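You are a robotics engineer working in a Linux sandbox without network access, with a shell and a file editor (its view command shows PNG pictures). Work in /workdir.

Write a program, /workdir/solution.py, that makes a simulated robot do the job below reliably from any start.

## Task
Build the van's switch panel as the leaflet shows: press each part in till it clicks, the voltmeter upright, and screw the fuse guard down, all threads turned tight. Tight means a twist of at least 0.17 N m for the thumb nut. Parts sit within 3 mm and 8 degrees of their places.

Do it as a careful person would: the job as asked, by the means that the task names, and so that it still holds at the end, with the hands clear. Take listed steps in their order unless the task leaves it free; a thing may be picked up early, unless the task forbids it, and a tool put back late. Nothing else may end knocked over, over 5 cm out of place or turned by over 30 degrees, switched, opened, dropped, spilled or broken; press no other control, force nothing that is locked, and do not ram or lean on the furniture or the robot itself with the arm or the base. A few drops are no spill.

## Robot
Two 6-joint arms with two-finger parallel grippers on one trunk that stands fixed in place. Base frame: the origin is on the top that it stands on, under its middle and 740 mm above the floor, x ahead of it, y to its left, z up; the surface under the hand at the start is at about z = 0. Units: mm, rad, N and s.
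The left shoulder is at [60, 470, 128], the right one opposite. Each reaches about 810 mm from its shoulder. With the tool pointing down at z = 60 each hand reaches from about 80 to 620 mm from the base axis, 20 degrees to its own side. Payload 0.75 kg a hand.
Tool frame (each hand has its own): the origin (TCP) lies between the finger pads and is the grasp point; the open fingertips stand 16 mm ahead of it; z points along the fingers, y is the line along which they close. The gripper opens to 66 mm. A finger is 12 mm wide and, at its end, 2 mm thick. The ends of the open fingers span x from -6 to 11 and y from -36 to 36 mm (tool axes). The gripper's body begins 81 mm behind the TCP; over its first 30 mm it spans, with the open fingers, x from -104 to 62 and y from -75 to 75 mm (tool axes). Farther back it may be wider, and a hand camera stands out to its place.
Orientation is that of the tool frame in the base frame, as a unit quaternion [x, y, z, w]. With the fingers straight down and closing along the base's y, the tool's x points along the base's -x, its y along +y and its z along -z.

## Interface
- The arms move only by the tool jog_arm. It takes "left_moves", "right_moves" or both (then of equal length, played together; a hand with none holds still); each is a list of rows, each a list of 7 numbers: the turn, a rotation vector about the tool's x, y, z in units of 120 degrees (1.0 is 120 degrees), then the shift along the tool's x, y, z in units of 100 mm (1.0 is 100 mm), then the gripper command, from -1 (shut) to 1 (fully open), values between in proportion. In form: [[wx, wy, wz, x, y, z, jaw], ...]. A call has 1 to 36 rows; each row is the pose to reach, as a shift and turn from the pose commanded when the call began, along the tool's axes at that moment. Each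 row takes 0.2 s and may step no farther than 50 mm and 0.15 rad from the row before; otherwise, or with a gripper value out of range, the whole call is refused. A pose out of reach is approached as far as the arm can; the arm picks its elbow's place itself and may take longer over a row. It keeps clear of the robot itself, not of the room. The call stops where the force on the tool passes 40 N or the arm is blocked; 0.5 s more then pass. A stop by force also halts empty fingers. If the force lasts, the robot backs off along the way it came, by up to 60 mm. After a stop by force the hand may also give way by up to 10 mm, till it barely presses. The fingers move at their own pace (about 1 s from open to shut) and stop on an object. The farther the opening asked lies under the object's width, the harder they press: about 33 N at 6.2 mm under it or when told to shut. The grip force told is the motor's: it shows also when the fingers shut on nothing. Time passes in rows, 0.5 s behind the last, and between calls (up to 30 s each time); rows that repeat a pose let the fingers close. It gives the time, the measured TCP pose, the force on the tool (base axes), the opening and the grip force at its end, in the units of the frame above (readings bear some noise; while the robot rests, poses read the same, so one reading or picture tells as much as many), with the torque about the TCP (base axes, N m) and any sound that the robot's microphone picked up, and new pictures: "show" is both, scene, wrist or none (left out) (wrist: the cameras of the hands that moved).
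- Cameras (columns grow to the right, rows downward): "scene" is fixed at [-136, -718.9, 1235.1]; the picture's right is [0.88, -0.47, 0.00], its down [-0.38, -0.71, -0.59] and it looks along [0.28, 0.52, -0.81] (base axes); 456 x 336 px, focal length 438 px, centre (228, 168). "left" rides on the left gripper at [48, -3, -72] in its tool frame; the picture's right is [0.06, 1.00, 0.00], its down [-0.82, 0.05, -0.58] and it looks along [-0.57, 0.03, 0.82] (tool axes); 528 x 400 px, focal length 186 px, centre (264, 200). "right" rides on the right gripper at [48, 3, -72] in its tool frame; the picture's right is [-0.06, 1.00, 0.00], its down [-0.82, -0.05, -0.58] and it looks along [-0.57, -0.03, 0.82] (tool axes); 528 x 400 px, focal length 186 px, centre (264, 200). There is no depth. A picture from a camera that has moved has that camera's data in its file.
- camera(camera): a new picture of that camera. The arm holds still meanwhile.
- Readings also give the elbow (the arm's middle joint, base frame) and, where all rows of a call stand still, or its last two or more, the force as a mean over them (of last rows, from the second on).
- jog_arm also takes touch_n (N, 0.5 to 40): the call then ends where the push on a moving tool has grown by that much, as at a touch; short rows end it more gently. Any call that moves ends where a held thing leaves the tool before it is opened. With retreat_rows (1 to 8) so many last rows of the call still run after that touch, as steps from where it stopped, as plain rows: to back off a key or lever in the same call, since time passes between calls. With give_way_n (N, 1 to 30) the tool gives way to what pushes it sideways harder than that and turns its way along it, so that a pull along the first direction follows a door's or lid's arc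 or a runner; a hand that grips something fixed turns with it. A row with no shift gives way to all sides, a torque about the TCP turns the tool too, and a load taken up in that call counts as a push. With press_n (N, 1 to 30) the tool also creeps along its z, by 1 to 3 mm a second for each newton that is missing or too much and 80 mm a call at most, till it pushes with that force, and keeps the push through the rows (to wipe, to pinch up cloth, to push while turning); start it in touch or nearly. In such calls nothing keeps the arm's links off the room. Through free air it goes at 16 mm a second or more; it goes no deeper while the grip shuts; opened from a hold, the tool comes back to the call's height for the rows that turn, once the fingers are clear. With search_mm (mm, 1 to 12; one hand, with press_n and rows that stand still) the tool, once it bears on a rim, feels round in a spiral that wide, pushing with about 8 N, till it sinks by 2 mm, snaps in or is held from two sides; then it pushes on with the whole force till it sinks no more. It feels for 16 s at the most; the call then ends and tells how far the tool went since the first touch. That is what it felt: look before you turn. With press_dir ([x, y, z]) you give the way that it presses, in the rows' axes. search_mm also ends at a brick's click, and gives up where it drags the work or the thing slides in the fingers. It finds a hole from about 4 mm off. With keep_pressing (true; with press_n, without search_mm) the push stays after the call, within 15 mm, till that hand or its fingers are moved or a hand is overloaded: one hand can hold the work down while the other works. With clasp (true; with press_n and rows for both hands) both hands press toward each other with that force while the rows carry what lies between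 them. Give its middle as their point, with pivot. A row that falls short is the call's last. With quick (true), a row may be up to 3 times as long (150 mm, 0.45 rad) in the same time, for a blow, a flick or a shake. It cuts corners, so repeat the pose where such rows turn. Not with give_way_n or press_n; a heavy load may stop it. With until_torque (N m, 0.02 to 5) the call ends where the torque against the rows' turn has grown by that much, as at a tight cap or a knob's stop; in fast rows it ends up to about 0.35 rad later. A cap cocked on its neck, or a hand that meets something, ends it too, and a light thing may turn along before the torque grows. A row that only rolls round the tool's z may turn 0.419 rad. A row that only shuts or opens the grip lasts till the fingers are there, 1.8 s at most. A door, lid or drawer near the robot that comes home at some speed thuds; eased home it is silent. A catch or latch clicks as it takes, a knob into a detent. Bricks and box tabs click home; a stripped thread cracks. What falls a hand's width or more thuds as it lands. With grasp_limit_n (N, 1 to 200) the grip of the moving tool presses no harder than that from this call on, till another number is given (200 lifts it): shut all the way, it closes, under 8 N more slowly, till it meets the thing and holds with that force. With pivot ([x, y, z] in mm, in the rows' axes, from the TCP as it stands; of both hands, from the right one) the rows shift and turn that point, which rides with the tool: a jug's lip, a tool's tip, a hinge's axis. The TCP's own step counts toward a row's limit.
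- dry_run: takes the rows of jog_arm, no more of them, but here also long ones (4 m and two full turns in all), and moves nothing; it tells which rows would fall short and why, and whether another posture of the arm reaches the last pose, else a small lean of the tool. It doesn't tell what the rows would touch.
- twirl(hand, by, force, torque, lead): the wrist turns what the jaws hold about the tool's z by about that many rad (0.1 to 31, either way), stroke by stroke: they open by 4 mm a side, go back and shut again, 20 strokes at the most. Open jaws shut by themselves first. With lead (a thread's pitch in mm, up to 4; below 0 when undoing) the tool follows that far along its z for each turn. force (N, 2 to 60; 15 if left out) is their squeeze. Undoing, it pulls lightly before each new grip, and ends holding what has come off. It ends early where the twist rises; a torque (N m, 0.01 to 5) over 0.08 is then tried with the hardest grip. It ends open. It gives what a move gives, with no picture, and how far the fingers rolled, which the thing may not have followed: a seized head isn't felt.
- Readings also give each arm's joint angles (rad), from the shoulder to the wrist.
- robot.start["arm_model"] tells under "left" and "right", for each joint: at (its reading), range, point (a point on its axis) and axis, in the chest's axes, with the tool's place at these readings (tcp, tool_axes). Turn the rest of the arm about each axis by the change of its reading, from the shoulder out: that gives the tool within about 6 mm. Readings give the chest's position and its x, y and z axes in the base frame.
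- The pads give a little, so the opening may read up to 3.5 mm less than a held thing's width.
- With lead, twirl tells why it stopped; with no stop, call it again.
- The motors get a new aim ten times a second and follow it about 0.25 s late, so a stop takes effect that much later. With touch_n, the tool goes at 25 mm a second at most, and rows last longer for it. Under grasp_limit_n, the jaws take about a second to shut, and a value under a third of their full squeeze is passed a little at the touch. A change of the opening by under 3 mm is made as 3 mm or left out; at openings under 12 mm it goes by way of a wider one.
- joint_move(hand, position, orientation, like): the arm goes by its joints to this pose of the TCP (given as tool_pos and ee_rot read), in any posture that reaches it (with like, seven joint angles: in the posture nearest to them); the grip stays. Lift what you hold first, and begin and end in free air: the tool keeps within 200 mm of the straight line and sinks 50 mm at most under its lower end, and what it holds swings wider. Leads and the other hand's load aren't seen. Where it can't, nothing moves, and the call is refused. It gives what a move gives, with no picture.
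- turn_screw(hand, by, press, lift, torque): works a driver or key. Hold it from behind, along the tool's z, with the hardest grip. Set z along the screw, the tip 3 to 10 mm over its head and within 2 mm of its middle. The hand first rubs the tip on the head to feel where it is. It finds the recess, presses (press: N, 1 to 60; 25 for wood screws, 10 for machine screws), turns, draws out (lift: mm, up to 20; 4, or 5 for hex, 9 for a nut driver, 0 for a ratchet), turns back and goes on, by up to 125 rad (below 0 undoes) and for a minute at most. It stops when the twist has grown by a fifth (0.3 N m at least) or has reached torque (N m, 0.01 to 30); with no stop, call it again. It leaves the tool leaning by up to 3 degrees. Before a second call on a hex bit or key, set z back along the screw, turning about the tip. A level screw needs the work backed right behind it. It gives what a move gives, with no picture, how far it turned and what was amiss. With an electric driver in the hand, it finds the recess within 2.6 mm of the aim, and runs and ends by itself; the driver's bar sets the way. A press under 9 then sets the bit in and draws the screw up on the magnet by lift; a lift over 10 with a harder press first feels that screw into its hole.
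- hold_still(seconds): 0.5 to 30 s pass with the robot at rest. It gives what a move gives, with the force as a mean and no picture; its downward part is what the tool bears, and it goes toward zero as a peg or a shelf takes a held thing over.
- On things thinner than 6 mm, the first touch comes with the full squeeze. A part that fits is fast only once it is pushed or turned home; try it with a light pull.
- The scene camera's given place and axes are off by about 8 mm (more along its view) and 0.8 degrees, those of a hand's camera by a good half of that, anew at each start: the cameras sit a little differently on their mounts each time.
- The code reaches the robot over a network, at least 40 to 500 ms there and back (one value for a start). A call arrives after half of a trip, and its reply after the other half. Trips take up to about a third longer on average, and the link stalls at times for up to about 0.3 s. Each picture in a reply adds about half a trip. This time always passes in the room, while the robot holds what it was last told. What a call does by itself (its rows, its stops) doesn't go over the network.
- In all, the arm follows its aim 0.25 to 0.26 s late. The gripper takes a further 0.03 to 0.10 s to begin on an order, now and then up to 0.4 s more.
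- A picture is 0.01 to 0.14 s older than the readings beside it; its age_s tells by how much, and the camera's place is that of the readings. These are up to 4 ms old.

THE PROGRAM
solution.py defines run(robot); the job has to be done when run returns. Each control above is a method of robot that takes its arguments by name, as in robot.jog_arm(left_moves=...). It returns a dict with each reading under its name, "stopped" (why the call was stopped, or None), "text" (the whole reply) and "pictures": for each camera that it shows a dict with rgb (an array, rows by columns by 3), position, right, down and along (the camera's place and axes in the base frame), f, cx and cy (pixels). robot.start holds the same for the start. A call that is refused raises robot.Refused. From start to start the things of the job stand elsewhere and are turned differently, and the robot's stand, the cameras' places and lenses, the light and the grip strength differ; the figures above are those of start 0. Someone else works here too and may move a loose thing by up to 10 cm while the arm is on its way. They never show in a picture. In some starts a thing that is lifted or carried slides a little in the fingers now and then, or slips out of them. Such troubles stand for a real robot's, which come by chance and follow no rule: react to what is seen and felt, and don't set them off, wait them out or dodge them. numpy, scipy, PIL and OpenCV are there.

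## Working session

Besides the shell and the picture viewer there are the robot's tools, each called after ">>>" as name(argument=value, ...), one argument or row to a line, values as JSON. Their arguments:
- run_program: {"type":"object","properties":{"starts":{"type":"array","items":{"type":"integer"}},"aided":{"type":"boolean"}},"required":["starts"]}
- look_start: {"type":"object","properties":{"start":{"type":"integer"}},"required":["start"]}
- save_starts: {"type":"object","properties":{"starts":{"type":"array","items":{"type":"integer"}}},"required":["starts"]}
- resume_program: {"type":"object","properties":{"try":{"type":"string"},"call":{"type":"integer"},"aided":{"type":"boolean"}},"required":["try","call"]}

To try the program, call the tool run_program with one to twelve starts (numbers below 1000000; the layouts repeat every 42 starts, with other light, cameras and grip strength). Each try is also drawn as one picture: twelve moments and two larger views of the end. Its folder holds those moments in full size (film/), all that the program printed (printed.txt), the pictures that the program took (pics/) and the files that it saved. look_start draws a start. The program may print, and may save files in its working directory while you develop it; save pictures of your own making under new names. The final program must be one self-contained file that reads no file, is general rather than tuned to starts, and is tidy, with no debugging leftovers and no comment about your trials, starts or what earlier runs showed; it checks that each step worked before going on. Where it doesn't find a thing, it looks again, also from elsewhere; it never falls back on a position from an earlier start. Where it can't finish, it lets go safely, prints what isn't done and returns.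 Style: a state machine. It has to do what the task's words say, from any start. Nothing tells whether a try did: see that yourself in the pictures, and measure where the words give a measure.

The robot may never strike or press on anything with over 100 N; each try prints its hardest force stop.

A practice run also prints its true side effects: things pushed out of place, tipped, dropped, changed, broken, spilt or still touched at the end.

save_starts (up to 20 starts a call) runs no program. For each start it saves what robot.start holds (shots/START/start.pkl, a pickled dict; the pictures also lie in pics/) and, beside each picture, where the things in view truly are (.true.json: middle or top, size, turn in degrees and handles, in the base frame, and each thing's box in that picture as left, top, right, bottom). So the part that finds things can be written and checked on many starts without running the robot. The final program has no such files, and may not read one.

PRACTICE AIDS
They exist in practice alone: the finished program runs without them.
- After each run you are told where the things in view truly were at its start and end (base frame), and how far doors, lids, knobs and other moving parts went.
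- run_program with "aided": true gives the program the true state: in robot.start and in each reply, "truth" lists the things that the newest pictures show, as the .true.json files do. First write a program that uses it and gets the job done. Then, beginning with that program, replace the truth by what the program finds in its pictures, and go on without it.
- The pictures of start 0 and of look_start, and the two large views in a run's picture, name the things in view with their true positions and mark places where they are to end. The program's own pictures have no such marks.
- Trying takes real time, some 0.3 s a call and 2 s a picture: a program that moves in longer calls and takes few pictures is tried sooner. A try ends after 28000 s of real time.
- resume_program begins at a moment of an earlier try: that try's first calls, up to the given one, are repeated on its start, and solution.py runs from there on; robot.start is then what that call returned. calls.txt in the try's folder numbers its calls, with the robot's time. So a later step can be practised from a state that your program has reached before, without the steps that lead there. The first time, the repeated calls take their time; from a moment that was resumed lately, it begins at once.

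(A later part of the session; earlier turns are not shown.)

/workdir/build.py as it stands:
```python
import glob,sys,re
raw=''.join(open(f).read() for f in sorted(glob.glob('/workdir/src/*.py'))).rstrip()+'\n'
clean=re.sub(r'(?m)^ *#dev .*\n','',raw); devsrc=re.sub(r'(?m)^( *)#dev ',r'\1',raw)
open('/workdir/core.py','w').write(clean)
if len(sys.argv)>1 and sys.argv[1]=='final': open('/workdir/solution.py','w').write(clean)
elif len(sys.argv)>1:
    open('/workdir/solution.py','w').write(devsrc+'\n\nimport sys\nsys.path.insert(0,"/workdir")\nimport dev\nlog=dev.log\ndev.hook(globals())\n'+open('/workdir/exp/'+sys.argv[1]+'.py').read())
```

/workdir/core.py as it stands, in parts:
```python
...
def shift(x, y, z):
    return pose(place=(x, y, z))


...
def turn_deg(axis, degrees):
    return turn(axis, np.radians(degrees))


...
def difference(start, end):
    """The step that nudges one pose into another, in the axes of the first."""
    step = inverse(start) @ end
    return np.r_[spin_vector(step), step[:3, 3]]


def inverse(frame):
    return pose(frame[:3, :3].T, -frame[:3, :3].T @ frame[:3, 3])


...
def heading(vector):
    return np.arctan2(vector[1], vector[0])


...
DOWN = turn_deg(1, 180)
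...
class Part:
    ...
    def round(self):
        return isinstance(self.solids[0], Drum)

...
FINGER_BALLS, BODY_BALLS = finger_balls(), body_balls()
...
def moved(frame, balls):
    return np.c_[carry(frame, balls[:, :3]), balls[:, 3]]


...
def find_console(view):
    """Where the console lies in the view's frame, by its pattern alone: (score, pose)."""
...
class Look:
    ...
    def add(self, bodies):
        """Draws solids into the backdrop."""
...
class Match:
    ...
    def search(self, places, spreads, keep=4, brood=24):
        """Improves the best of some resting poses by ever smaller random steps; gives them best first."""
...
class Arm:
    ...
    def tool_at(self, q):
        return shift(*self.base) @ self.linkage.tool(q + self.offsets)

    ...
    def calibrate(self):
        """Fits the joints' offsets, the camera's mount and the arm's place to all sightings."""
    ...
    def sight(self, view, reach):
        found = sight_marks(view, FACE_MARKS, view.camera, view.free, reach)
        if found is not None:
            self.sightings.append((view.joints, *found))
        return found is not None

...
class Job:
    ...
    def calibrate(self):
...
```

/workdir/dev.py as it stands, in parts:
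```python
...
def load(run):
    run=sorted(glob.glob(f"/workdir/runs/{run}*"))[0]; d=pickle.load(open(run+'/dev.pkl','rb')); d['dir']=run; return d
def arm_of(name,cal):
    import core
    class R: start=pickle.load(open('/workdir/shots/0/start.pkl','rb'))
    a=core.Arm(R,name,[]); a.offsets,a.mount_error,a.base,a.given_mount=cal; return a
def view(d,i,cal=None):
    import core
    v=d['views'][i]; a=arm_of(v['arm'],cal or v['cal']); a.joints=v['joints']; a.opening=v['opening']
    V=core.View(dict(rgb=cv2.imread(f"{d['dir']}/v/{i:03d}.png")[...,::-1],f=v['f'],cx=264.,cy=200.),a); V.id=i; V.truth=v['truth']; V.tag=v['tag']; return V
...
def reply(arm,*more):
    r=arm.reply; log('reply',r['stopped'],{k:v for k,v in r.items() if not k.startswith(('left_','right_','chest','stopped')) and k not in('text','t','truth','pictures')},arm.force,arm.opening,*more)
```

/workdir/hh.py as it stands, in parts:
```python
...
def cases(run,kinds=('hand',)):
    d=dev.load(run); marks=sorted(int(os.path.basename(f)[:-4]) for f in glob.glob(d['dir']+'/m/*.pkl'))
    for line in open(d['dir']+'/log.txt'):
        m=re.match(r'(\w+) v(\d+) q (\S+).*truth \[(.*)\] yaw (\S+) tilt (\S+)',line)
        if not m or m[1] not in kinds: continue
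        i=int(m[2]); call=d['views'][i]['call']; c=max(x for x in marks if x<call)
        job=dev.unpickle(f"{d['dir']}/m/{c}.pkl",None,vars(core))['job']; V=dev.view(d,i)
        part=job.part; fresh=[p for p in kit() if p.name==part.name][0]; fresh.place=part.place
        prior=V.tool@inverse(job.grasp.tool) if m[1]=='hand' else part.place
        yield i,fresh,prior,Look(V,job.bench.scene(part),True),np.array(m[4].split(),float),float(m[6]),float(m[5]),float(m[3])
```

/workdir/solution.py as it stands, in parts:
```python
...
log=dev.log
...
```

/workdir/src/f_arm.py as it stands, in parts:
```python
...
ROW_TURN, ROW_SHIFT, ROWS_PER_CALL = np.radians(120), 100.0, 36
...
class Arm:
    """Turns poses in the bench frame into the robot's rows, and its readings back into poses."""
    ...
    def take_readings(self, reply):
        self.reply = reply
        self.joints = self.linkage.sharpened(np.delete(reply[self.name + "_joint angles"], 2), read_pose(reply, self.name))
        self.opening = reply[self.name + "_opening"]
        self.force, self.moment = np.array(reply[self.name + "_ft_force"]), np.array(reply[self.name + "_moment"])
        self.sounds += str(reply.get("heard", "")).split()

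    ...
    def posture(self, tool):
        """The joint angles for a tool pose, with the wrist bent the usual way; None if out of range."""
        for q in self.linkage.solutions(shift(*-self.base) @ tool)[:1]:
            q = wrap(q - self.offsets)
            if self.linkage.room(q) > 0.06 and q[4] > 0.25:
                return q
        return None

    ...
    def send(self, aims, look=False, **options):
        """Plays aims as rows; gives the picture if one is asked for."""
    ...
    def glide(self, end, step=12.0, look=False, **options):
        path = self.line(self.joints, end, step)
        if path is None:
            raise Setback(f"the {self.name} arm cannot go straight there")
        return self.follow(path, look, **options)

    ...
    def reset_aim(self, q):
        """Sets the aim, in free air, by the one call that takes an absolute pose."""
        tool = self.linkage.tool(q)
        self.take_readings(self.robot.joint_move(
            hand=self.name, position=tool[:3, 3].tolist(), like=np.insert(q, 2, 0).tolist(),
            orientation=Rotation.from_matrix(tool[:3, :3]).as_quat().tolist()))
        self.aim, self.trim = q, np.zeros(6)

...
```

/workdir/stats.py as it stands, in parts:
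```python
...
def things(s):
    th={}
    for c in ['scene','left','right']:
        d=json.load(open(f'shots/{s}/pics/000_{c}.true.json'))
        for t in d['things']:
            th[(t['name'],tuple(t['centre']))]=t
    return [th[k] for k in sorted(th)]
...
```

```bash
cd /workdir && cat src/d_view.py
```

```text
# ----------------------------------------------------------------------------------------------
# Pictures
# ----------------------------------------------------------------------------------------------

FINGER_OUTLINE = np.array([(19.6, 21.4, -35), (8.1, 3.3, 15), (8.2, 0.5, 16.4), (-2.0, 0.1, 15.6),
                           (-20.4, 5.0, -35), (-24, 3, -55)])


def sample(image, pixels):
    """The image's values at pixel positions, which may come in an array of any shape."""
    flat = (pixels.reshape(-1, 2) - 0.5).astype(np.float32)
    grid = np.vstack([flat, np.zeros((1024 - len(flat) % 1024, 2), np.float32)])
    values = cv2.remap(image, grid.reshape(-1, 1024, 2), None, cv2.INTER_LINEAR,
                       borderMode=cv2.BORDER_REPLICATE)
    values = values.reshape(-1, *image.shape[2:])[:len(flat)]
    return values.reshape(pixels.shape[:-1] + image.shape[2:])


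class View:
    """A hand camera's picture, with the arm's joints and opening when it was taken."""

    def __init__(self, picture, arm):
        self.rgb = np.asarray(picture["rgb"]).astype(np.float32)
        self.focal = picture["f"]
        self.centre = np.array([picture["cx"], picture["cy"]])
        self.arm = arm
        self.joints = arm.joints
        self.opening = arm.opening
        self.tool = arm.tool_at(self.joints)
        self.camera = self.tool @ arm.mount()
        self.free = self.beside_fingers()

    def beside_fingers(self):
        """One where the picture shows the room, zero where it shows the hand."""
        to_camera, (rows, columns) = inverse(self.arm.mount()), self.rgb.shape[:2]
        free = np.zeros((rows, columns), np.uint8)
        free[1:-1, 1:-1] = 1
        for side, border in ((-1, -columns), (1, 2 * columns)):
            outline = self.pixels(carry(to_camera, (FINGER_OUTLINE + (0, self.opening / 2, 0)) * (1, side, 1)))
            outline = np.vstack([outline, (outline[-1, 0], rows), (border, rows), (border, outline[0, 1])])
            cv2.fillPoly(free, [np.round((outline - 0.5) * 16).astype(np.int32)], 0, shift=4)
        return cv2.erode(free, np.ones((3, 3))).astype(np.float32)

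    def pixels(self, seen):
        """The pixels of points that are given in the camera's frame."""
        return self.centre + self.focal * seen[..., :2] / np.maximum(seen[..., 2:], 1.0)

    def project(self, points):
        return self.pixels(carry(inverse(self.camera), points))

    def rays(self, pixels):
        flat = (np.asarray(pixels, float) - self.centre) / self.focal
        return np.concatenate([flat, np.ones_like(flat[..., :1])], -1) @ self.camera[:3, :3].T

    def on_level(self, pixels, height):
        """Where the rays through pixels meet a level plane; far off where they miss it."""
        rays, eye = self.rays(pixels), self.camera[:3, 3]
        return eye + rays * (height - eye[2]) / np.minimum(rays[..., 2:], -1e-3)

    def shows(self, points):
        return sample(self.free, self.project(points)) > 0.99

    def across(self, seen, along):
        """Pixels of edge points in the camera's frame, and the edge's direction and normal there."""
        pixels = self.pixels(seen)
        tangents = unit(self.pixels(seen + 0.1 * along) - pixels)
        return pixels, tangents, np.c_[-tangents[:, 1], tangents[:, 0]]

    def slopes(self, seen, normals):
        """How pixels move along their normals as points in the camera's frame move."""
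        depth = seen[:, 2:]
        return self.focal / depth * np.c_[normals, -(normals * seen[:, :2]).sum(1, keepdims=True) / depth]


def profiles(image, pixels, tangents, normals, reach):
    """Offsets across edges, every half pixel, and the image's values a pixel before and after each."""
    steps = np.arange(-reach - 1, reach + 1.01, 0.5)
    line = pixels[:, None] + steps[:, None] * normals[:, None]
    values = sum(sample(image, line + side * tangents[:, None]) for side in (-1, 0, 1)) / 3
    return steps[2:-2], values[:, :-4], values[:, 4:]


def strongest(steps, strength, reach):
    """Offset and height of each profile's best peak, near ones preferred; no peak gives zero."""
    rows = np.arange(len(strength))
    best = (strength * np.exp(-0.5 * (steps / reach) ** 2)).argmax(1).clip(1, len(steps) - 2)
    before, peak, after = (strength[rows, best + i] for i in (-1, 0, 1))
    fine = np.clip(0.5 * (before - after) / np.minimum(before - 2 * peak + after, -1e-6), -1, 1)
    return steps[best] + 0.5 * fine, np.where((peak >= before) & (peak >= after), peak, 0)


# ----------------------------------------------------------------------------------------------
# The console as a landmark
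# ----------------------------------------------------------------------------------------------

def rectangle_marks(x, y, size_x, size_y, bright_side, spacing=3.0):
    marks = []
    for nx, ny in ((1, 0), (-1, 0), (0, 1), (0, -1)):
        span = (size_y if nx else size_x) - 2
        count = max(1, int(span / spacing))
        for t in ((np.arange(count) + 0.5) / count - 0.5) * span:
            marks.append([(x + nx * size_x / 2 + abs(ny) * t, y + ny * size_y / 2 + abs(nx) * t, FACE),
                          (ny, nx, 0), (bright_side * nx, bright_side * ny, 0)])
    return marks


def circle_marks(x, y, diameter):
    angles = np.linspace(0, 2 * np.pi, 28, endpoint=False)
    return [[(x + diameter / 2 * c, y + diameter / 2 * s, FACE), (-s, c, 0), (c, s, 0)]
            for c, s in zip(np.cos(angles), np.sin(angles))]


def face_marks():
    """Points on the edges of the console's face, each with its edge's direction and its white side."""
    marks = rectangle_marks(0, 0, *CONSOLE, -1, spacing=5.0)
    for y in COLUMNS:
        marks += rectangle_marks(ROCKER_ROW, y, *ROCKER_HOLE, 1)
        marks += rectangle_marks(6.4, y, 3.3, 31.2, 1) + rectangle_marks(-16.6, y, 3.3, 23.8, 1)
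    for x, y in ROUND_HOLES.values():
        marks += circle_marks(x, y, ROUND_HOLE)
    return np.array(marks)


def finger_marks(opening):
    """Points on the fingers' outlines in the tool's frame, in the same form."""
    marks = []
    for tip, root, bright, parts in ((1, 0, (1, 0, 0), np.linspace(0.05, 0.5, 20)),
                                     (2, 3, (0, -1, 0), np.linspace(0.2, 0.7, 6)),
                                     (3, 4, (0, -1, 0), np.linspace(0.05, 0.5, 20))):
        start, along = FINGER_OUTLINE[tip] + (0, opening / 2, 0), FINGER_OUTLINE[root] - FINGER_OUTLINE[tip]
        marks += [[start + t * along, unit(along), bright] for t in parts]
    return np.vstack([marks, np.multiply(marks, (1, -1, 1))])


FACE_MARKS = face_marks()


def find_console(view):
    """Where the console lies in the view's frame, by its pattern alone: (score, pose)."""
    x, y = np.meshgrid(np.arange(-93, 94, 6.0), np.arange(-177, 178, 6.0))
    points = np.c_[x.ravel(), y.ravel(), np.full(x.size, FACE)]
    x, y = points[:, 0], points[:, 1]
    pattern = ((abs(x) < CONSOLE[0] / 2) & (abs(y) < CONSOLE[1] / 2)).astype(float)
    for column in COLUMNS:
        pattern[(abs(x - ROCKER_ROW) < ROCKER_HOLE[0] / 2) & (abs(y - column) < ROCKER_HOLE[1] / 2)] = -0.3
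        pattern[(abs(x - FUSE_ROW) < 6) & (abs(y - column) < 12.5)] = 0
    for hole_x, hole_y in ROUND_HOLES.values():
        pattern[np.hypot(x - hole_x, y - hole_y) < ROUND_HOLE / 2] = -0.3
    white = cv2.GaussianBlur(view.rgb.min(2), (0, 0), 2)

    def best_of(centre, yaws, spans, step):
        places = np.array([(a, b, 0) for a in np.arange(-spans[0], spans[0] + 1, step)
                           for b in np.arange(-spans[1], spans[1] + 1, step)]) + centre
        found = []
        for yaw in yaws:
            pixels = view.project(carry(turn_deg(2, yaw), points) + places[:, None])
            shown, seen = sample(view.free, pixels), sample(white, pixels)
            count = shown.sum(1, keepdims=True) + 1e-6
            seen = seen - (seen * shown).sum(1, keepdims=True) / count
            wanted = pattern - (pattern * shown).sum(1, keepdims=True) / count
            score = (seen * wanted * shown).sum(1) / np.sqrt(
                (seen ** 2 * shown).sum(1) * (wanted ** 2 * shown).sum(1) + 1e-6)
            score *= np.minimum(1, 2 * count[:, 0] / len(points))
            found.append((score.max(), yaw, places[score.argmax()]))
        return max(found, key=lambda item: item[0])

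    _, yaw, place = best_of(np.zeros(3), range(-20, 21, 5), (100, 160), 10)
    score, yaw, place = best_of(place, yaw + np.arange(-4, 5, 2), (9, 9), 3)
    return score, shift(*place) @ turn_deg(2, yaw)


def sight_marks(view, marks, camera, free, reach):
    """The camera's pose by known dark-to-light edges, and its covariance; None if they do not fit."""
    white, bloom = view.rgb.min(2), 0.0
    points, along, bright = marks.transpose(1, 0, 2)
    trust = np.diag([3e4, 3e4, 3e4, 0.5, 0.5, 0.5, 20.0]) / reach ** 2
    for width in [w for w in (14, 10, 8, 6, 4, 3, 2, 2) if w <= reach]:
        seen = carry(inverse(camera), points)
        pixels, tangents, normals = view.across(seen, along @ camera[:3, :3])
        whiter = view.pixels(seen + 0.1 * bright @ camera[:3, :3]) - pixels
        normals *= np.sign((whiter * normals).sum(1, keepdims=True))
        steps, before, after = profiles(white, pixels, tangents, normals, width)
        offsets, strength = strongest(steps, after - before, width)
        good = (profiles(free, pixels, tangents, normals, width + 1)[1].min(1) > 0.99) & (strength > 25)
        good &= seen[:, 2] > 20
        if good.sum() < 40:
            return None
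        found, normals = (pixels + offsets[:, None] * normals)[good], normals[good]
        for _ in range(4):
            seen = carry(inverse(camera), points[good])
            errors = ((found - view.pixels(seen)) * normals).sum(1) - bloom
            slopes = view.slopes(seen, normals)
            jacobian = np.c_[np.cross(slopes, seen), -slopes, np.ones(len(seen))]
            weights = 1 / (1 + (5 * errors / width) ** 2) ** 2
            normal = jacobian.T @ (jacobian * weights[:, None]) + trust
            step = np.linalg.solve(normal, jacobian.T @ (weights * errors))
            camera, bloom = camera @ nudge(step), bloom + step[6]
    fitting = int((abs(errors) < 0.7).sum())
    if fitting < 50 or fitting < 0.6 * len(errors):
        return None
    return camera, np.linalg.inv(normal)[:6, :6]
```

```bash
cd /workdir && for r in runs/02[124]*; do grep -H -B4 "fingers met" $r/log.txt | grep -E "plan|at grasp|pre " | sed -E 's/runs\///; s/\/log.txt//; s/  */ /g' | cut -c1-210; done | head -60; ls runs | tail -30 | tr '\n' ' '
```

```text
022_start0-plan 0.1 left tilt 0 lean 2 True 10.0
022_start0-pre v56 q 0.79 [-112.3 0.3 17.2] [-0.43 0.28 0.06] truth [-112. -1. 16.] yaw -5.0 tilt 0
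022_start0-at grasp 3.2 [-2. 1.65 -1.31] [-0.1 2.7 0.2]
022_start3-plan 2.6 right tilt 30 lean 57 True 10.0
022_start3-pre v95 q 0.64 [-114. -179. 12.8] [-0.65 0.92 0.24] truth [-113. -181. 12.] yaw -95.0 tilt 90
022_start3-at grasp 11.2 [-2.76 7.74 5.91] [-4. 2.5 12.1]
022_start3-plan 2.6 right tilt 30 lean 55 True 10.0
022_start3-pre v99 q 0.48 [-114.3 -178.7 12.7] [-0.86 1.28 0.12] truth [-113. -181. 12.] yaw -95.0 tilt 90
022_start3-at grasp 9.3 [-4.16 4.6 5.77] [-5.9 -0.8 13.7]
024_start0-plan 2.2 right tilt 0 lean 48 True 10.0
024_start0-pre v66 q 0.68 [ -56. -435.1 9.5] [-0.56 1.5 -0.15] truth [ -54. -437. 11.] yaw -34.0 tilt 48
024_start0-at grasp 3.2 [-2.48 1.82 0.33] [ 1.1 -0.2 0.8]
024_start10-plan 5.8 right tilt 45 lean 45 True 10.0
024_start10-pre v78 q 0.64 [-194. -40. 12.5] [0.01 0.2 0. ] truth [-194. -41. 13.] yaw -90.0 tilt 90
024_start10-at grasp 3.9 [-0.37 -1.46 -3.41] [0.3 0.8 0.8]
024_start10-plan 0.1 right tilt 0 lean 0 True 10.0
024_start10-pre v88 q 0.73 [-111.7 -237.8 15.5] [0.04 0.18 0. ] truth [-112. -239. 16.] yaw -44.0 tilt 0
024_start10-at grasp 3.3 [2.13 2.13 1.01] [-1.6 -1.3 0.4]
024_start2-plan 2.8 left tilt 45 lean 43 True 10.0
024_start2-pre v43 q 0.53 [126.2 252.7 11.7] [-0.57 -0.66 0.09] truth [127. 253. 12.] yaw -54.0 tilt 90
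024_start2-at grasp 3.0 [ 0.56 -1.99 1.97] [-2.1 2. 0.7]
024_start8-plan 0.0 left tilt 0 lean 0 True 10.0
024_start8-pre v56 q 0.66 [-195.3 37.9 6.5] [ 0.79 -0.55 -0.01] truth [-196. 39. 7.] yaw 20.0 tilt 0
024_start8-at grasp 3.1 [-0.92 1.3 -2.54] [-0.3 1. 3.2]
024_start8-plan 20.7 right tilt 119 lean 20 False 6
024_start8-pre v69 q 0.77 [-158.8 -417.3 11.3] [ 0.28 0.14 -0.12] truth [-159. -417. 10.] yaw 44.0 tilt 39
024_start8-at grasp 42.5 [-0.77 -0.91 41.96] [ 0.2 1.3 -0.5]
015_start2 016_start2 017_start2 018_start2 019_start2 020_start2 021_start2 022_start0 022_start1 022_start10 022_start2 022_start3 022_start4 022_start5 022_start7 022_start8 022_start9 023_start1 024_start0 024_start1 024_start10 024_start11 024_start12 024_start2 024_start3 024_start4 024_start5 024_start7 024_start8 024_start9 
```

```bash
cd /workdir && cat stats.py | head -30; python3 - <<'E'
from stats import things
import numpy as np
rows=[]
for s in range(42):
    T=things(s)
    T=T if isinstance(T,list) else list(T.values())
    for t in T:
        c=np.array(t['centre'])
        if t['name'] in('rocker module','blade fuse','thumb nut','dimmer knob','fuse guard','voltmeter','charging module','outlet module'):
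            r=min(np.hypot(c[0]-60,c[1]-470),np.hypot(c[0]-60,c[1]+470)); r0=np.hypot(c[0],c[1])
            rows.append((r,r0,s,t['name'],c,t.get('tilt')))
print(len(rows))
for r in sorted(rows,key=lambda r:r[0])[:25]: print(round(r[0]),r[2:])
print()
for r in sorted(rows,key=lambda r:r[1])[:10]: print(round(r[1]),r[2:])
E
```

```text
import json,collections
import numpy as np
def things(s):
    th={}
    for c in ['scene','left','right']:
        d=json.load(open(f'shots/{s}/pics/000_{c}.true.json'))
        for t in d['things']:
            th[(t['name'],tuple(t['centre']))]=t
    return [th[k] for k in sorted(th)]
if __name__=='__main__':
    by=collections.defaultdict(list)
    for s in list(range(45))+[84]:
        for t in things(s): by[t['name']].append((s,t))
    for n,l in by.items():
        if n in('switch console','switch kit board'): 
            print(n,collections.Counter((tuple(t['centre']),t['yaw'],tuple(t['size'])) for s,t in l));continue
        l=[(s,t) for s,t in l if s<42]
        c=np.array([t['centre'] for s,t in l])
        print(n,len(l),set(tuple(t['size']) for s,t in l),c.min(0),c.max(0))
        print('   ',collections.Counter((t['tilt'],t['centre'][2]) for s,t in l).most_common())
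    for s in (0,42,84):
        print([(t['name'][:5],t['centre'],t['yaw']) for t in things(s)])
    print([(s,t['centre'],t['yaw'],t['tilt']) for s,t in by['fuse guard']])
620
125 (8, 'thumb nut', array([ 181., -437.,   10.]), 40)
130 (4, 'blade fuse', array([190., 466.,   7.]), 117)
135 (7, 'blade fuse', array([177., 403.,   3.]), 90)
139 (40, 'voltmeter', array([ 158., -372.,   16.]), 81)
139 (26, 'voltmeter', array([ 154., -367.,   16.]), 81)
140 (5, 'thumb nut', array([ 195., -432.,   16.]), 0)
141 (8, 'rocker module', array([176., 389.,  17.]), 80)
143 (0, 'rocker module', array([180., 392.,  17.]), 59)
144 (23, 'thumb nut', array([ 195., -419.,   16.]), 0)
146 (10, 'charging module', array([ 206., -472.,   26.]), 0)
146 (27, 'outlet module', array([ 152., -356.,   16.]), 81)
149 (1, 'rocker module', array([176., 376.,  17.]), 82)
152 (39, 'charging module', array([ 209., -442.,   26.]), 0)
152 (11, 'voltmeter', array([ 153., -350.,   16.]), 81)
152 (17, 'dimmer knob', array([ 204., -420.,   12.]), 90)
153 (33, 'thumb nut', array([ 181., -377.,   10.]), 39)
156 (35, 'blade fuse', array([180., 371.,   3.]), 90)
156 (38, 'charging module', array([ 213., -438.,   26.]), 0)
157 (20, 'charging module', array([ 212., -429.,   16.]), 81)
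160 (15, 'voltmeter', array([ 209., -411.,   26.]), 0)
160 (8, 'dimmer knob', array([ 194., -382.,   17.]), 0)
161 (38, 'blade fuse', array([186., 370.,   9.]), 128)
161 (21, 'rocker module', array([192., 377.,  21.]), 84)
163 (17, 'outlet module', array([ 163., -344.,   16.]), 81)
163 (36, 'dimmer knob', array([ 181., -361.,   13.]), 30)

175 (10, 'blade fuse', array([173.,  24.,   3.]), 90)
179 (19, 'rocker module', array([176., -32.,  17.]), 61)
179 (36, 'rocker module', array([179.,  -2.,  17.]), 62)
180 (40, 'rocker module', array([179., -15.,  18.]), 72)
184 (27, 'dimmer knob', array([180., -39.,  13.]), 28)
186 (32, 'dimmer knob', array([182., -38.,  13.]), 34)
189 (3, 'blade fuse', array([181.,  56.,   7.]), 117)
193 (8, 'blade fuse', array([187.,  46.,  10.]), 111)
193 (7, 'dimmer knob', array([191.,  28.,  17.]), 0)
196 (24, 'outlet module', array([193.,  34.,  26.]), 0)
```

```bash
cd /workdir
cat > exp/ko.py <<'E'
import pickle
def run(robot):
    arm=Arm(robot,'right',[]); arm.base=np.zeros(3); res=[]
    sh=np.array([60,-470,0.])
    for bearing in (0,55):
        for yaw in (0,90,180,270):
            home=shift(*sh)@turn_deg(2,bearing)@shift(260,0,110)@turn_deg(2,yaw+(0 if yaw!=180 else -15))@DOWN
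            q=arm.posture(home)
            if q is None: log('no home',bearing,yaw); continue
            arm.reset_aim(q); start=arm.linkage.tool(q)
            for leanv in (-25,0,25):
              for z in (18,):
                for r in (100,120,140,160,180,200):
                    tool=shift(*sh)@turn_deg(2,bearing)@shift(r,0,z)@turn_deg(1,leanv)@turn_deg(2,yaw+(0 if yaw!=180 else -15))@DOWN
                    qq=arm.posture(tool)
                    if qq is None: continue
                    d=difference(start,tool)
                    try: rep=robot.dry_run(right_moves=[np.r_[d[:3]/ROW_TURN,d[3:]/ROW_SHIFT,1].tolist()])
                    except robot.Refused as e: rep={'text':'REF '+str(e)}
                    res.append((bearing,yaw,leanv,z,r,qq,{k:v for k,v in rep.items() if k not in('truth','pictures')}))
                    log(bearing,yaw,leanv,z,r,qq,rep['text'][:300])
    pickle.dump(res,open('res.pkl','wb'))
E
python3 build.py ko
```

```text
(no output)
```

>>> run_program(
  starts=[1],
  aided=true,
)

```text
start 1: the program ran to its end; ended at 42 s after 136 calls; force stops 0; side effects: none; picture: runs/025_start1/film.png
truly, at the start (base frame, mm): fuse guard middle [442.0, -312.0, 18.0], turned -86.0 degrees; rocker module middle [410.0, 210.0, 21.0], turned -28.0 degrees; rocker module middle [259.0, 283.0, 21.0], turned -152.0 degrees; rocker module middle [434.0, 378.0, 21.0], turned -58.0 degrees; rocker module middle [176.0, 376.0, 17.0], turned 167.0 degrees; blade fuse middle [306.0, 172.0, 12.0], turned 28.0 degrees; blade fuse middle [442.0, 280.0, 12.0], turned -68.0 degrees; blade fuse middle [384.0, 315.0, 12.0], turned 68.0 degrees; blade fuse middle [223.0, 102.0, 12.0], turned 82.0 degrees; voltmeter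 middle [346.0, -271.0, 26.0], turned -28.0 degrees; charging module middle [231.0, -81.0, 26.0], turned -173.0 degrees; outlet module middle [287.0, -392.0, 26.0], turned -21.0 degrees; dimmer knob middle [168.0, -293.0, 12.0], turned -88.0 degrees; thumb nut middle [244.0, -235.0, 16.0], turned 23.0 degrees; thumb nut middle [376.0, -456.0, 12.0], turned -7.0 degrees; switch console middle [340.0, -20.0, 45.0], turned -90.0 degrees
truly, at the end (base frame, mm): fuse guard middle [442.0, -312.0, 18.0], turned -86.0 degrees; rocker module middle [410.0, 210.0, 21.0], turned -28.0 degrees; rocker module middle [259.0, 283.0, 21.0], turned -152.0 degrees; rocker module middle [434.0, 378.0, 21.0], turned -58.0 degrees; rocker module middle [176.0, 376.0, 17.0], turned 167.0 degrees; blade fuse middle [306.0, 172.0, 12.0], turned 28.0 degrees; blade fuse middle [442.0, 280.0, 12.0], turned -68.0 degrees; blade fuse middle [384.0, 315.0, 12.0], turned 68.0 degrees; blade fuse middle [223.0, 102.0, 12.0], turned 82.0 degrees; voltmeter middle [346.0, -271.0, 26.0], turned -28.0 degrees; charging module middle [231.0, -81.0, 26.0], turned -173.0 degrees; outlet module middle [287.0, -392.0, 26.0], turned -21.0 degrees; dimmer knob middle [168.0, -293.0, 12.0], turned -88.0 degrees; thumb nut middle [244.0, -235.0, 16.0], turned 23.0 degrees; thumb nut middle [376.0, -456.0, 12.0], turned -7.0 degrees; switch console middle [340.0, -20.0, 45.0], turned -90.0 degrees
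```

```bash
cd /workdir && head -3 runs/025_start1/log.txt | cut -c1-400; echo; python3 - <<'E'
import pickle,re,collections
res=pickle.load(open('runs/025_start1/res.pkl','rb'))
print(res[0][-1].keys())
seen=set()
tab=collections.defaultdict(list)
for b,y,l,z,r,q,rep in res:
    t=rep['text']; k=re.sub(r'-?[\d.]+','#',t)
    if k not in seen: seen.add(k); print(b,y,l,r,t[:500])
    m=re.search(r'(\d+) mm',t)
    tab[b,y,l].append(f"{r}:{m.group(1) if m else 'ok'}")
for k,v in tab.items(): print(k,*v)
E
```

```text
0 0 -25 18 140 [ 0.   -0.89  3.04  0.    0.56  0.  ] right hand would fall short: row 1 (row 1: the arm would meet the robot's body; short by 33.0 mm and 0.087 rad; no clear posture reaches the last pose from here; it does with the tool turned by [0.0, 0.524, 0.0] rad about the base axes)
0 0 -25 18 160 [ 0.   -0.72  3.    0.    0.43  0.  ] right hand would fall short: row 1 (row 1: the arm would meet the robot's body; short by 30.0 mm and 0.087 rad; no clear posture reaches the last pose from here; it does with the tool turned by [0.0, 0.524, 0.0] rad about the base axes)
0 0 -25 18 180 [ 0.   -0.59  2.94  0.    0.35  0.  ] right hand would fall short: row 1 (row 1: the arm would meet the robot's body; short by 19.0 mm and 0.07 rad; no clear posture reaches the last pose from here; it does with the tool turned by [0.0, 0.262, 0.0] rad about the base axes)

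dict_keys(['stopped', 'text', 'right hand would fall short'])
0 0 -25 140 right hand would fall short: row 1 (row 1: the arm would meet the robot's body; short by 33.0 mm and 0.087 rad; no clear posture reaches the last pose from here; it does with the tool turned by [0.0, 0.524, 0.0] rad about the base axes)
0 0 -25 200 every row is in reach
0 0 0 100 right hand would fall short: row 1 (row 1: the arm would meet the robot's body; short by 42.0 mm and 0.0 rad; no clear posture reaches the last pose from here)
(0, 0, -25) 140:0 160:0 180:0 200:ok
(0, 0, 0) 100:0 120:0 140:ok 160:ok 180:ok 200:ok
(0, 0, 25) 100:0 120:ok 140:ok 160:ok 180:ok 200:ok
(0, 90, -25) 140:0 160:0 180:0 200:0
(0, 90, 0) 100:0 120:0 140:0 160:0 180:ok 200:ok
(0, 90, 25) 100:0 120:0 140:0 160:ok 180:ok 200:ok
(0, 180, -25) 140:0 160:0 180:0 200:0
(0, 180, 0) 100:0 120:0 140:0 160:ok 180:ok 200:ok
(0, 180, 25) 100:0 120:0 140:ok 160:ok 180:ok 200:ok
(0, 270, -25) 140:0 160:0 180:0 200:0
(0, 270, 0) 100:0 120:0 140:0 160:0 180:ok 200:ok
(0, 270, 25) 100:0 120:0 140:0 160:ok 180:ok 200:ok
(55, 0, -25) 140:0 160:0 180:0 200:0
(55, 0, 0) 100:0 120:0 140:ok 160:ok 180:ok 200:ok
(55, 0, 25) 100:0 120:ok 140:ok 160:ok 180:ok 200:ok
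(55, 90, -25) 140:0 160:0 180:0 200:0
(55, 90, 0) 100:0 120:0 140:0 160:0 180:ok 200:ok
(55, 90, 25) 100:0 120:0 140:0 160:ok 180:ok 200:ok
(55, 180, -25) 140:0 160:0 180:0 200:0
(55, 180, 0) 100:0 120:0 140:0 160:ok 180:ok 200:ok
(55, 180, 25) 100:0 120:0 140:ok 160:ok 180:ok 200:ok
(55, 270, -25) 140:0 160:0 180:0 200:0
(55, 270, 0) 100:0 120:0 140:0 160:0 180:ok 200:ok
(55, 270, 25) 100:0 120:0 140:0 160:ok 180:ok 200:ok
```

```bash
cd /workdir && cat > t50.py <<'E'
import pickle,re,numpy as np
from core import *
import dev
res=pickle.load(open('runs/025_start1/res.pkl','rb'))
class R: start=pickle.load(open('shots/1/start.pkl','rb'))
a=Arm(R,'right',[]); a.base=np.zeros(3)
out=[]
for b,y,l,z,r,q,rep in res:
    T=a.tool_at(q); B=moved(T,BODY_BALLS); d=np.hypot(B[:,0]-60,B[:,1]+470)-B[:,3]
    low=B[:,2]-B[:,3]<150
    m=re.search(r'short by ([\d.]+)',rep['text'])
    out.append((d[low].min(),d.min(),b,y,l,r,m and m.group(1),q[2]))
for o in sorted(out):
    if 55<o[0]<135 and o[2]==0: print(np.round(o[:2]),o[2:])
E
python3 t50.py
```

```text
[57. 57.] (0, 90, 0, 140, '38.0', np.float64(2.7834945367334694))
[57. 57.] (0, 270, 0, 140, '38.0', np.float64(2.7834945367334694))
[60. 60.] (0, 0, -25, 200, None, np.float64(2.887924578445996))
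[60. 60.] (0, 90, -25, 200, '18.0', np.float64(2.887924578445995))
[60. 60.] (0, 270, -25, 200, '20.0', np.float64(2.887924578445995))
[61. 61.] (0, 90, 25, 100, '63.0', np.float64(2.675143638240166))
[61. 61.] (0, 270, 25, 100, '63.0', np.float64(2.675143638240166))
[68. 68.] (0, 180, 0, 180, None, np.float64(2.662783555087403))
[69. 69.] (0, 0, 25, 100, '26.0', np.float64(2.675143638240166))
[70. 70.] (0, 0, 0, 140, None, np.float64(2.7834945367334694))
[75. 75.] (0, 180, 25, 140, None, np.float64(2.541622295879236))
[77. 77.] (0, 90, 0, 160, '16.0', np.float64(2.724339310920527))
[77. 77.] (0, 270, 0, 160, '16.0', np.float64(2.724339310920527))
[81. 81.] (0, 90, 25, 120, '41.0', np.float64(2.6091624938603664))
[81. 81.] (0, 270, 25, 120, '41.0', np.float64(2.6091624938603664))
[88. 88.] (0, 180, 0, 200, None, np.float64(2.5991432550643667))
[89. 89.] (0, 0, 25, 120, None, np.float64(2.6091624938603664))
[90. 90.] (0, 0, 0, 160, None, np.float64(2.724339310920527))
[95. 95.] (0, 180, 25, 160, None, np.float64(2.472542327070487))
[97. 97.] (0, 90, 0, 180, None, np.float64(2.662783555087403))
[97. 97.] (0, 270, 0, 180, None, np.float64(2.662783555087403))
[101. 101.] (0, 90, 25, 140, '14.0', np.float64(2.541622295879236))
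[101. 101.] (0, 270, 25, 140, '14.0', np.float64(2.541622295879236))
[109. 109.] (0, 0, 25, 140, None, np.float64(2.541622295879236))
[110. 110.] (0, 0, 0, 180, None, np.float64(2.662783555087403))
[114. 114.] (0, 180, 25, 180, None, np.float64(2.401886351808029))
[117. 117.] (0, 90, 0, 200, None, np.float64(2.5991432550643667))
[117. 117.] (0, 270, 0, 200, None, np.float64(2.5991432550643667))
[121. 121.] (0, 90, 25, 160, None, np.float64(2.472542327070487))
[121. 121.] (0, 270, 25, 160, None, np.float64(2.472542327070487))
[129. 129.] (0, 0, 25, 160, None, np.float64(2.472542327070487))
[130. 130.] (0, 0, 0, 200, None, np.float64(2.5991432550643667))
[134. 134.] (0, 180, 25, 200, None, np.float64(2.329571767410437))
```

```bash
cd /workdir && ls runs/024_start8; grep -n -i -m5 "short" runs/024_start8/calls.txt | cut -c1-400; sed -n 1,3p runs/024_start8/calls.txt | cut -c1-300; grep -n -A22 "at grasp 42.5" runs/024_start8/log.txt | cut -c1-220; grep -rhi -o "[a-z ]*short[a-z ]*" runs/0*/log.txt runs/0*/printed.txt runs/0*/calls.txt | sort | uniq -c | sort -rn | head
```

```text
calls.txt
dev.pkl
f
film
film.png
log.txt
m
pics
printed.txt
solution.py
v
1 2.2 s joint_move
2 4.2 s joint_move
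3 8.4 s jog_arm
114:at grasp 42.5 [-0.77 -0.91 41.96] [ 0.2  1.3 -0.5]
115-SETBACK the fingers met something on their way
116-== recover [right nut] call 237 t 723.1 cpu 49 view 70
117-SETBACK row 1 steps farther than a row can; nothing moved
118-== recover [right nut] call 237 t 723.1 cpu 49 view 70
119-SETBACK row 1 steps farther than a row can; nothing moved
120-== recover [right nut] call 237 t 723.1 cpu 49 view 70
121-SETBACK row 1 steps farther than a row can; nothing moved
122-== recover [right nut] call 237 t 723.1 cpu 49 view 70
123-SETBACK row 1 steps farther than a row can; nothing moved
124-== recover [right nut] call 237 t 723.1 cpu 49 view 70
125-SETBACK row 1 steps farther than a row can; nothing moved
126-== recover [right nut] call 237 t 723.1 cpu 49 view 70
127-SETBACK row 1 steps farther than a row can; nothing moved
128-== recover [right nut] call 237 t 723.1 cpu 49 view 70
129-SETBACK row 1 steps farther than a row can; nothing moved
130-== recover [right nut] call 237 t 723.1 cpu 49 view 70
131-SETBACK row 1 steps farther than a row can; nothing moved
132-== recover [right nut] call 237 t 723.1 cpu 49 view 70
133-SETBACK row 1 steps farther than a row can; nothing moved
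134-== recover [right nut] call 237 t 723.1 cpu 49 view 70
135-SETBACK row 1 steps farther than a row can; nothing moved
136-== recover [right nut] call 237 t 723.1 cpu 49 view 70
     75  short by 
     75  right hand would fall short
```

```bash
cd /workdir && python3 build.py && cat > t51.py <<'E'
import sys,numpy as np,core,dev
from core import *
run,name=sys.argv[1:3]
d=dev.load(run)
idx=[i for i,v in enumerate(d['views']) if v['arm']==name and 'calibrate' in v['tag']][:12]
cal=d['views'][idx[0]]['cal']; a=dev.arm_of(name,tuple(np.copy(c) for c in cal))
def V(i):
    v=dev.view(d,i,(a.offsets.copy(),a.mount_error.copy(),a.base.copy(),a.given_mount)); return v
print([t['centre'] for t in d['views'][idx[0]]['truth'] if t['name']=='switch console'])
for n,i in enumerate(idx):
    v=V(i); s,c=find_console(v); msg=f"{i} find {s:.2f} {c[:3,3]} {np.degrees(heading(c[:3,0])):.0f}"
    if n==0:
        v.camera=inverse(c)@v.camera; ok=a.sight(v,14); a.base=a.base-c[:3,3]
    else: ok=a.sight(v,14 if len(a.sightings)<4 else 6)
    r=a.calibrate() if ok else 0
    print(msg,ok,round(r,2),np.degrees(a.offsets),a.base)
E
OMP_NUM_THREADS=1 python3 t51.py 022_start3 right
```

```text
[[340.0, -20.0, 45.0]]
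10 find 0.88 [-13. -27.   0.] 5 True 0.2 [-4.25 -0.02 -0.02 -1.9  -0.22  0.  ] [-371.76   53.12   -0.07]
11 find 0.83 [-3.  0.  0.] 0 True 0.56 [-2.88  0.16 -0.14 -1.93 -0.58  0.  ] [-360.67   51.16   -0.68]
12 find 0.70 [-10.  13.   0.] 0 False 0 [-2.88  0.16 -0.14 -1.93 -0.58  0.  ] [-360.67   51.16   -0.68]
13 find 0.49 [17.  4.  0.] 0 True 0.85 [-0.92  0.3  -0.06 -1.88 -0.55  0.  ] [-350.05   27.67   -2.61]
14 find 0.86 [3. 0. 0.] 0 True 0.92 [-0.31  0.23  0.29 -1.95 -0.76  0.  ] [-346.54   24.73    2.86]
15 find 0.82 [0. 0. 0.] 0 True 0.89 [ 0.04  0.16  0.41 -1.99 -0.85  0.  ] [-344.33   23.78    1.92]
16 find 0.86 [0. 0. 0.] 0 True 0.91 [ 0.1   0.28  0.27 -1.98 -0.78  0.  ] [-344.09   23.29    1.22]
17 find 0.51 [3. 0. 0.] -2 True 0.89 [ 0.23  0.28  0.27 -1.99 -0.84  0.  ] [-343.31   22.31    1.79]
18 find 0.70 [0. 0. 0.] 0 True 0.89 [ 0.15  0.11  0.43 -1.94 -0.79  0.  ] [-343.29   23.39    0.6 ]
19 find 0.80 [0. 0. 0.] 0 True 0.91 [ 0.11 -0.05  0.55 -1.92 -0.75  0.  ] [-342.97   24.13   -0.19]
30 find 0.91 [0. 0. 0.] 0 True 0.88 [ 0.12 -0.04  0.55 -1.91 -0.75  0.  ] [-342.91   24.05   -0.09]
31 find 0.90 [0. 0. 0.] 0 True 0.86 [ 0.11 -0.04  0.54 -1.92 -0.75  0.  ] [-343.04   24.09   -0.13]
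```

```bash
cd /workdir && cat > exp/ko.py <<'E'
import pickle,re
def run(robot):
    arm=Arm(robot,'right',[]); arm.base=np.zeros(3)
    sh=np.array([60,-470,0.])
    at=lambda r,z,l,yaw,b=0: shift(*sh)@turn_deg(2,b)@shift(r,0,z)@turn_deg(1,l)@turn_deg(2,yaw)@DOWN
    for yaw in (0,20,45,90,135):
        q=arm.posture(at(260,110,0,yaw)); arm.reset_aim(q); start=arm.linkage.tool(q)
        for jaw,z,l in ((1,18,0),(0,18,0),(1,18,40),(1,70,0),(1,130,0),(1,190,0)):
            lo,hi=90,220
            for _ in range(5):
                r=(lo+hi)/2; d=difference(start,at(r,z,l,yaw))
                t=robot.dry_run(right_moves=[np.r_[d[:3]/ROW_TURN,d[3:]/ROW_SHIFT,jaw].tolist()])['text']
                if 'every row' in t: hi=r
                else: lo=r; why=re.search(r'\(row 1: ([^;]*)',t).group(1)
            log('yaw',yaw,'jaw',jaw,'z',z,'lean',l,'r',hi,why if lo>90 else '')
    q=arm.posture(at(220,60,0,90)); arm.reset_aim(q)
    arm.glide(at(130,60,0,90)); log({k:v for k,v in arm.reply.items() if not k.startswith(('left_','chest')) and k not in('truth','pictures','text')}); log(arm.reply['text'][:700]); log(arm.tool[:3,3])
    arm.send([arm.aim]); log(arm.reply['text'][:300]); log(arm.tool[:3,3])
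    rep=robot.jog_arm(right_moves=[[0,0,0,0,0,-.2,1]]); arm.take_readings(rep); log(rep['text'][:300]); log(arm.tool[:3,3])
E
python3 build.py ko
```

```text
(no output)
```

>>> run_program(
  starts=[2],
  aided=true,
)

```text
start 2: the program ran to its end; ended at 42 s after 159 calls; force stops 0; side effects: none; picture: runs/026_start2/film.png
truly, at the start (base frame, mm): fuse guard middle [405.0, -330.0, 18.0], turned -88.0 degrees; rocker module middle [206.0, -40.0, 21.0], turned 111.0 degrees; rocker module middle [195.0, 183.0, 20.0], turned -168.0 degrees; rocker module middle [303.0, 280.0, 21.0], turned -175.0 degrees; rocker module middle [255.0, 424.0, 17.0], turned 101.0 degrees; blade fuse middle [467.0, 233.0, 12.0], turned -54.0 degrees; blade fuse middle [395.0, 378.0, 12.0], turned 118.0 degrees; blade fuse middle [381.0, 278.0, 12.0], turned -102.0 degrees; blade fuse middle [400.0, 207.0, 12.0], turned -24.0 degrees; voltmeter middle [267.0, -303.0, 26.0], turned -16.0 degrees; charging module middle [333.0, -322.0, 26.0], turned 10.0 degrees; outlet module middle [193.0, -298.0, 26.0], turned 95.0 degrees; dimmer knob middle [238.0, -226.0, 17.0], turned 5.0 degrees; thumb nut middle [225.0, -166.0, 16.0], turned -131.0 degrees; thumb nut middle [198.0, -115.0, 16.0], turned -90.0 degrees; switch console middle [340.0, -20.0, 45.0], turned -90.0 degrees
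truly, at the end (base frame, mm): fuse guard middle [405.0, -330.0, 18.0], turned -88.0 degrees; rocker module middle [206.0, -40.0, 21.0], turned 111.0 degrees; rocker module middle [195.0, 183.0, 20.0], turned -168.0 degrees; rocker module middle [303.0, 280.0, 21.0], turned -175.0 degrees; rocker module middle [255.0, 424.0, 17.0], turned 101.0 degrees; blade fuse middle [467.0, 233.0, 12.0], turned -54.0 degrees; blade fuse middle [395.0, 378.0, 12.0], turned 118.0 degrees; blade fuse middle [381.0, 278.0, 12.0], turned -102.0 degrees; blade fuse middle [400.0, 207.0, 12.0], turned -24.0 degrees; voltmeter middle [267.0, -303.0, 26.0], turned -16.0 degrees; charging module middle [333.0, -322.0, 26.0], turned 10.0 degrees; outlet module middle [193.0, -298.0, 26.0], turned 95.0 degrees; dimmer knob middle [238.0, -226.0, 17.0], turned 5.0 degrees; thumb nut middle [225.0, -166.0, 16.0], turned -131.0 degrees; thumb nut middle [198.0, -115.0, 16.0], turned -90.0 degrees; switch console middle [340.0, -20.0, 45.0], turned -90.0 degrees
```

```bash
cd /workdir && cat runs/026_start2/log.txt | cut -c1-900
```

```text
yaw 0 jaw 1 z 18 lean 0 r 138.75 the arm would meet the robot's body
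yaw 0 jaw 0 z 18 lean 0 r 138.75 the arm would meet the robot's body
yaw 0 jaw 1 z 18 lean 40 r 114.375 the arm would meet the robot's body
yaw 0 jaw 1 z 70 lean 0 r 122.5 the arm would meet the robot's body
yaw 0 jaw 1 z 130 lean 0 r 94.0625 
yaw 0 jaw 1 z 190 lean 0 r 94.0625 
yaw 20 jaw 1 z 18 lean 0 r 150.9375 the arm would meet the robot's body
yaw 20 jaw 0 z 18 lean 0 r 150.9375 the arm would meet the robot's body
yaw 20 jaw 1 z 18 lean 40 r 130.625 the arm would meet the robot's body
yaw 20 jaw 1 z 70 lean 0 r 138.75 the arm would meet the robot's body
yaw 20 jaw 1 z 130 lean 0 r 94.0625 
yaw 20 jaw 1 z 190 lean 0 r 94.0625 
yaw 45 jaw 1 z 18 lean 0 r 171.25 the arm would meet the robot's body
yaw 45 jaw 0 z 18 lean 0 r 171.25 the arm would meet the robot's body
yaw 45 jaw 1 z 18 lean 40 r 142.8125 the arm would meet the robot's body
yaw 45 jaw 1 z 70 lean 0 r 150.9375 the arm would meet the robot's body
yaw 45 jaw 1 z 130 lean 0 r 94.0625 
yaw 45 jaw 1 z 190 lean 0 r 94.0625 
yaw 90 jaw 1 z 18 lean 0 r 171.25 the arm would meet the robot's body
yaw 90 jaw 0 z 18 lean 0 r 171.25 the arm would meet the robot's body
yaw 90 jaw 1 z 18 lean 40 r 146.875 the arm would meet the robot's body
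yaw 90 jaw 1 z 70 lean 0 r 159.0625 the arm would meet the robot's body
yaw 90 jaw 1 z 130 lean 0 r 94.0625 
yaw 90 jaw 1 z 190 lean 0 r 94.0625 
yaw 135 jaw 1 z 18 lean 0 r 171.25 the arm would meet the robot's body
yaw 135 jaw 0 z 18 lean 0 r 171.25 the arm would meet the robot's body
yaw 135 jaw 1 z 18 lean 40 r 138.75 the arm would meet the robot's body
yaw 135 jaw 1 z 70 lean 0 r 155.0 the arm would meet the robot's body
yaw 135 jaw 1 z 130 lean 0 r 94.0625 
yaw 135 jaw 1 z 190 lean 0 r 94.0625 
{'stopped': None, 't': 40.4, 'right_tool_pos': [223.3, -470.1, 59.4], 'right_ee_rot': [-0.705, 0.709, 0.004, -0.004], 'right_ft_force': [1.2, 0.0, -0.3], 'right_moment': [0.0, -0.02, 0.0], 'right_opening': 66.0, 'right_grip_force': 0.1, 'right_joint angles': [0.0, -0.482, 0.0, 2.625, -0.002, 1.012, -1.566], 'right_elbow': [-25.9, -470.0, 420.9], 'right hand out of reach, approached as far as the arm can': "row 6 (row 6: the arm would meet the robot's body; short by 12.0 mm and 0.0 rad)", "right joints allow a turn about the tool's z of": [4.538, -1.396]}
t: 40.4
left_tool_pos: [332.2, 119.0, 234.4]
left_ee_rot: [0.004, 1.0, 0.007, -0.008]
left_ft_force: [0.3, 0.0, 0.4]
left_moment: [0.04, 0.02, 0.02]
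left_opening: 66.0
left_grip_force: 0.0
left_joint angles: [0.909, 0.319, 0.0, 1.117, 0.003, 1.726, 0.902]
left_elbow: [152.9, 351.1, 394.0]
right_tool_pos: [223.3, -470.1, 59.4]
right_ee_rot: [-0.705, 0.709, 0.004, -0.004]
right_ft_force: [1.2, 0.0, -0.3]
right_moment: [0.0, -0.02, 0.0]
right_opening: 66.0
right_grip_force: 0.1
right_joint angles: [0.0, -0.482, 0.0, 2.625, -0.002, 1.012, -1.566]
right_elbow: [-25.9, -470.0, 420.9]
right hand out of reach, approached as far as the arm can: row 6 (row 6: the arm would meet the robot's body; short
[ 223.39 -470.17   59.37]
t: 41.3
left_tool_pos: [332.2, 119.0, 234.4]
left_ee_rot: [0.004, 1.0, 0.007, -0.008]
left_ft_force: [0.2, 0.1, -0.4]
left_mean force: [0.42, -0.06, 0.1]
left_moment: [0.02, 0.02, -0.01]
left_opening: 66.0
left_grip_force: 0.2
left_joint angles: [0.909, 0.319, 0.0, 1.117, 0.005, 1.726, 0.902]
left_e
[ 223.19 -470.17   59.32]
t: 42.2
left_tool_pos: [332.2, 119.0, 234.5]
left_ee_rot: [0.004, 1.0, 0.007, -0.008]
left_ft_force: [0.5, -0.4, -0.1]
left_moment: [0.01, 0.01, 0.0]
left_opening: 66.0
left_grip_force: 0.0
left_joint angles: [0.909, 0.319, 0.0, 1.117, 0.005, 1.726, 0.902]
left_elbow: [152.9, 351.1, 394.0]
right_too
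[ 218.   -470.25   73.97]
```

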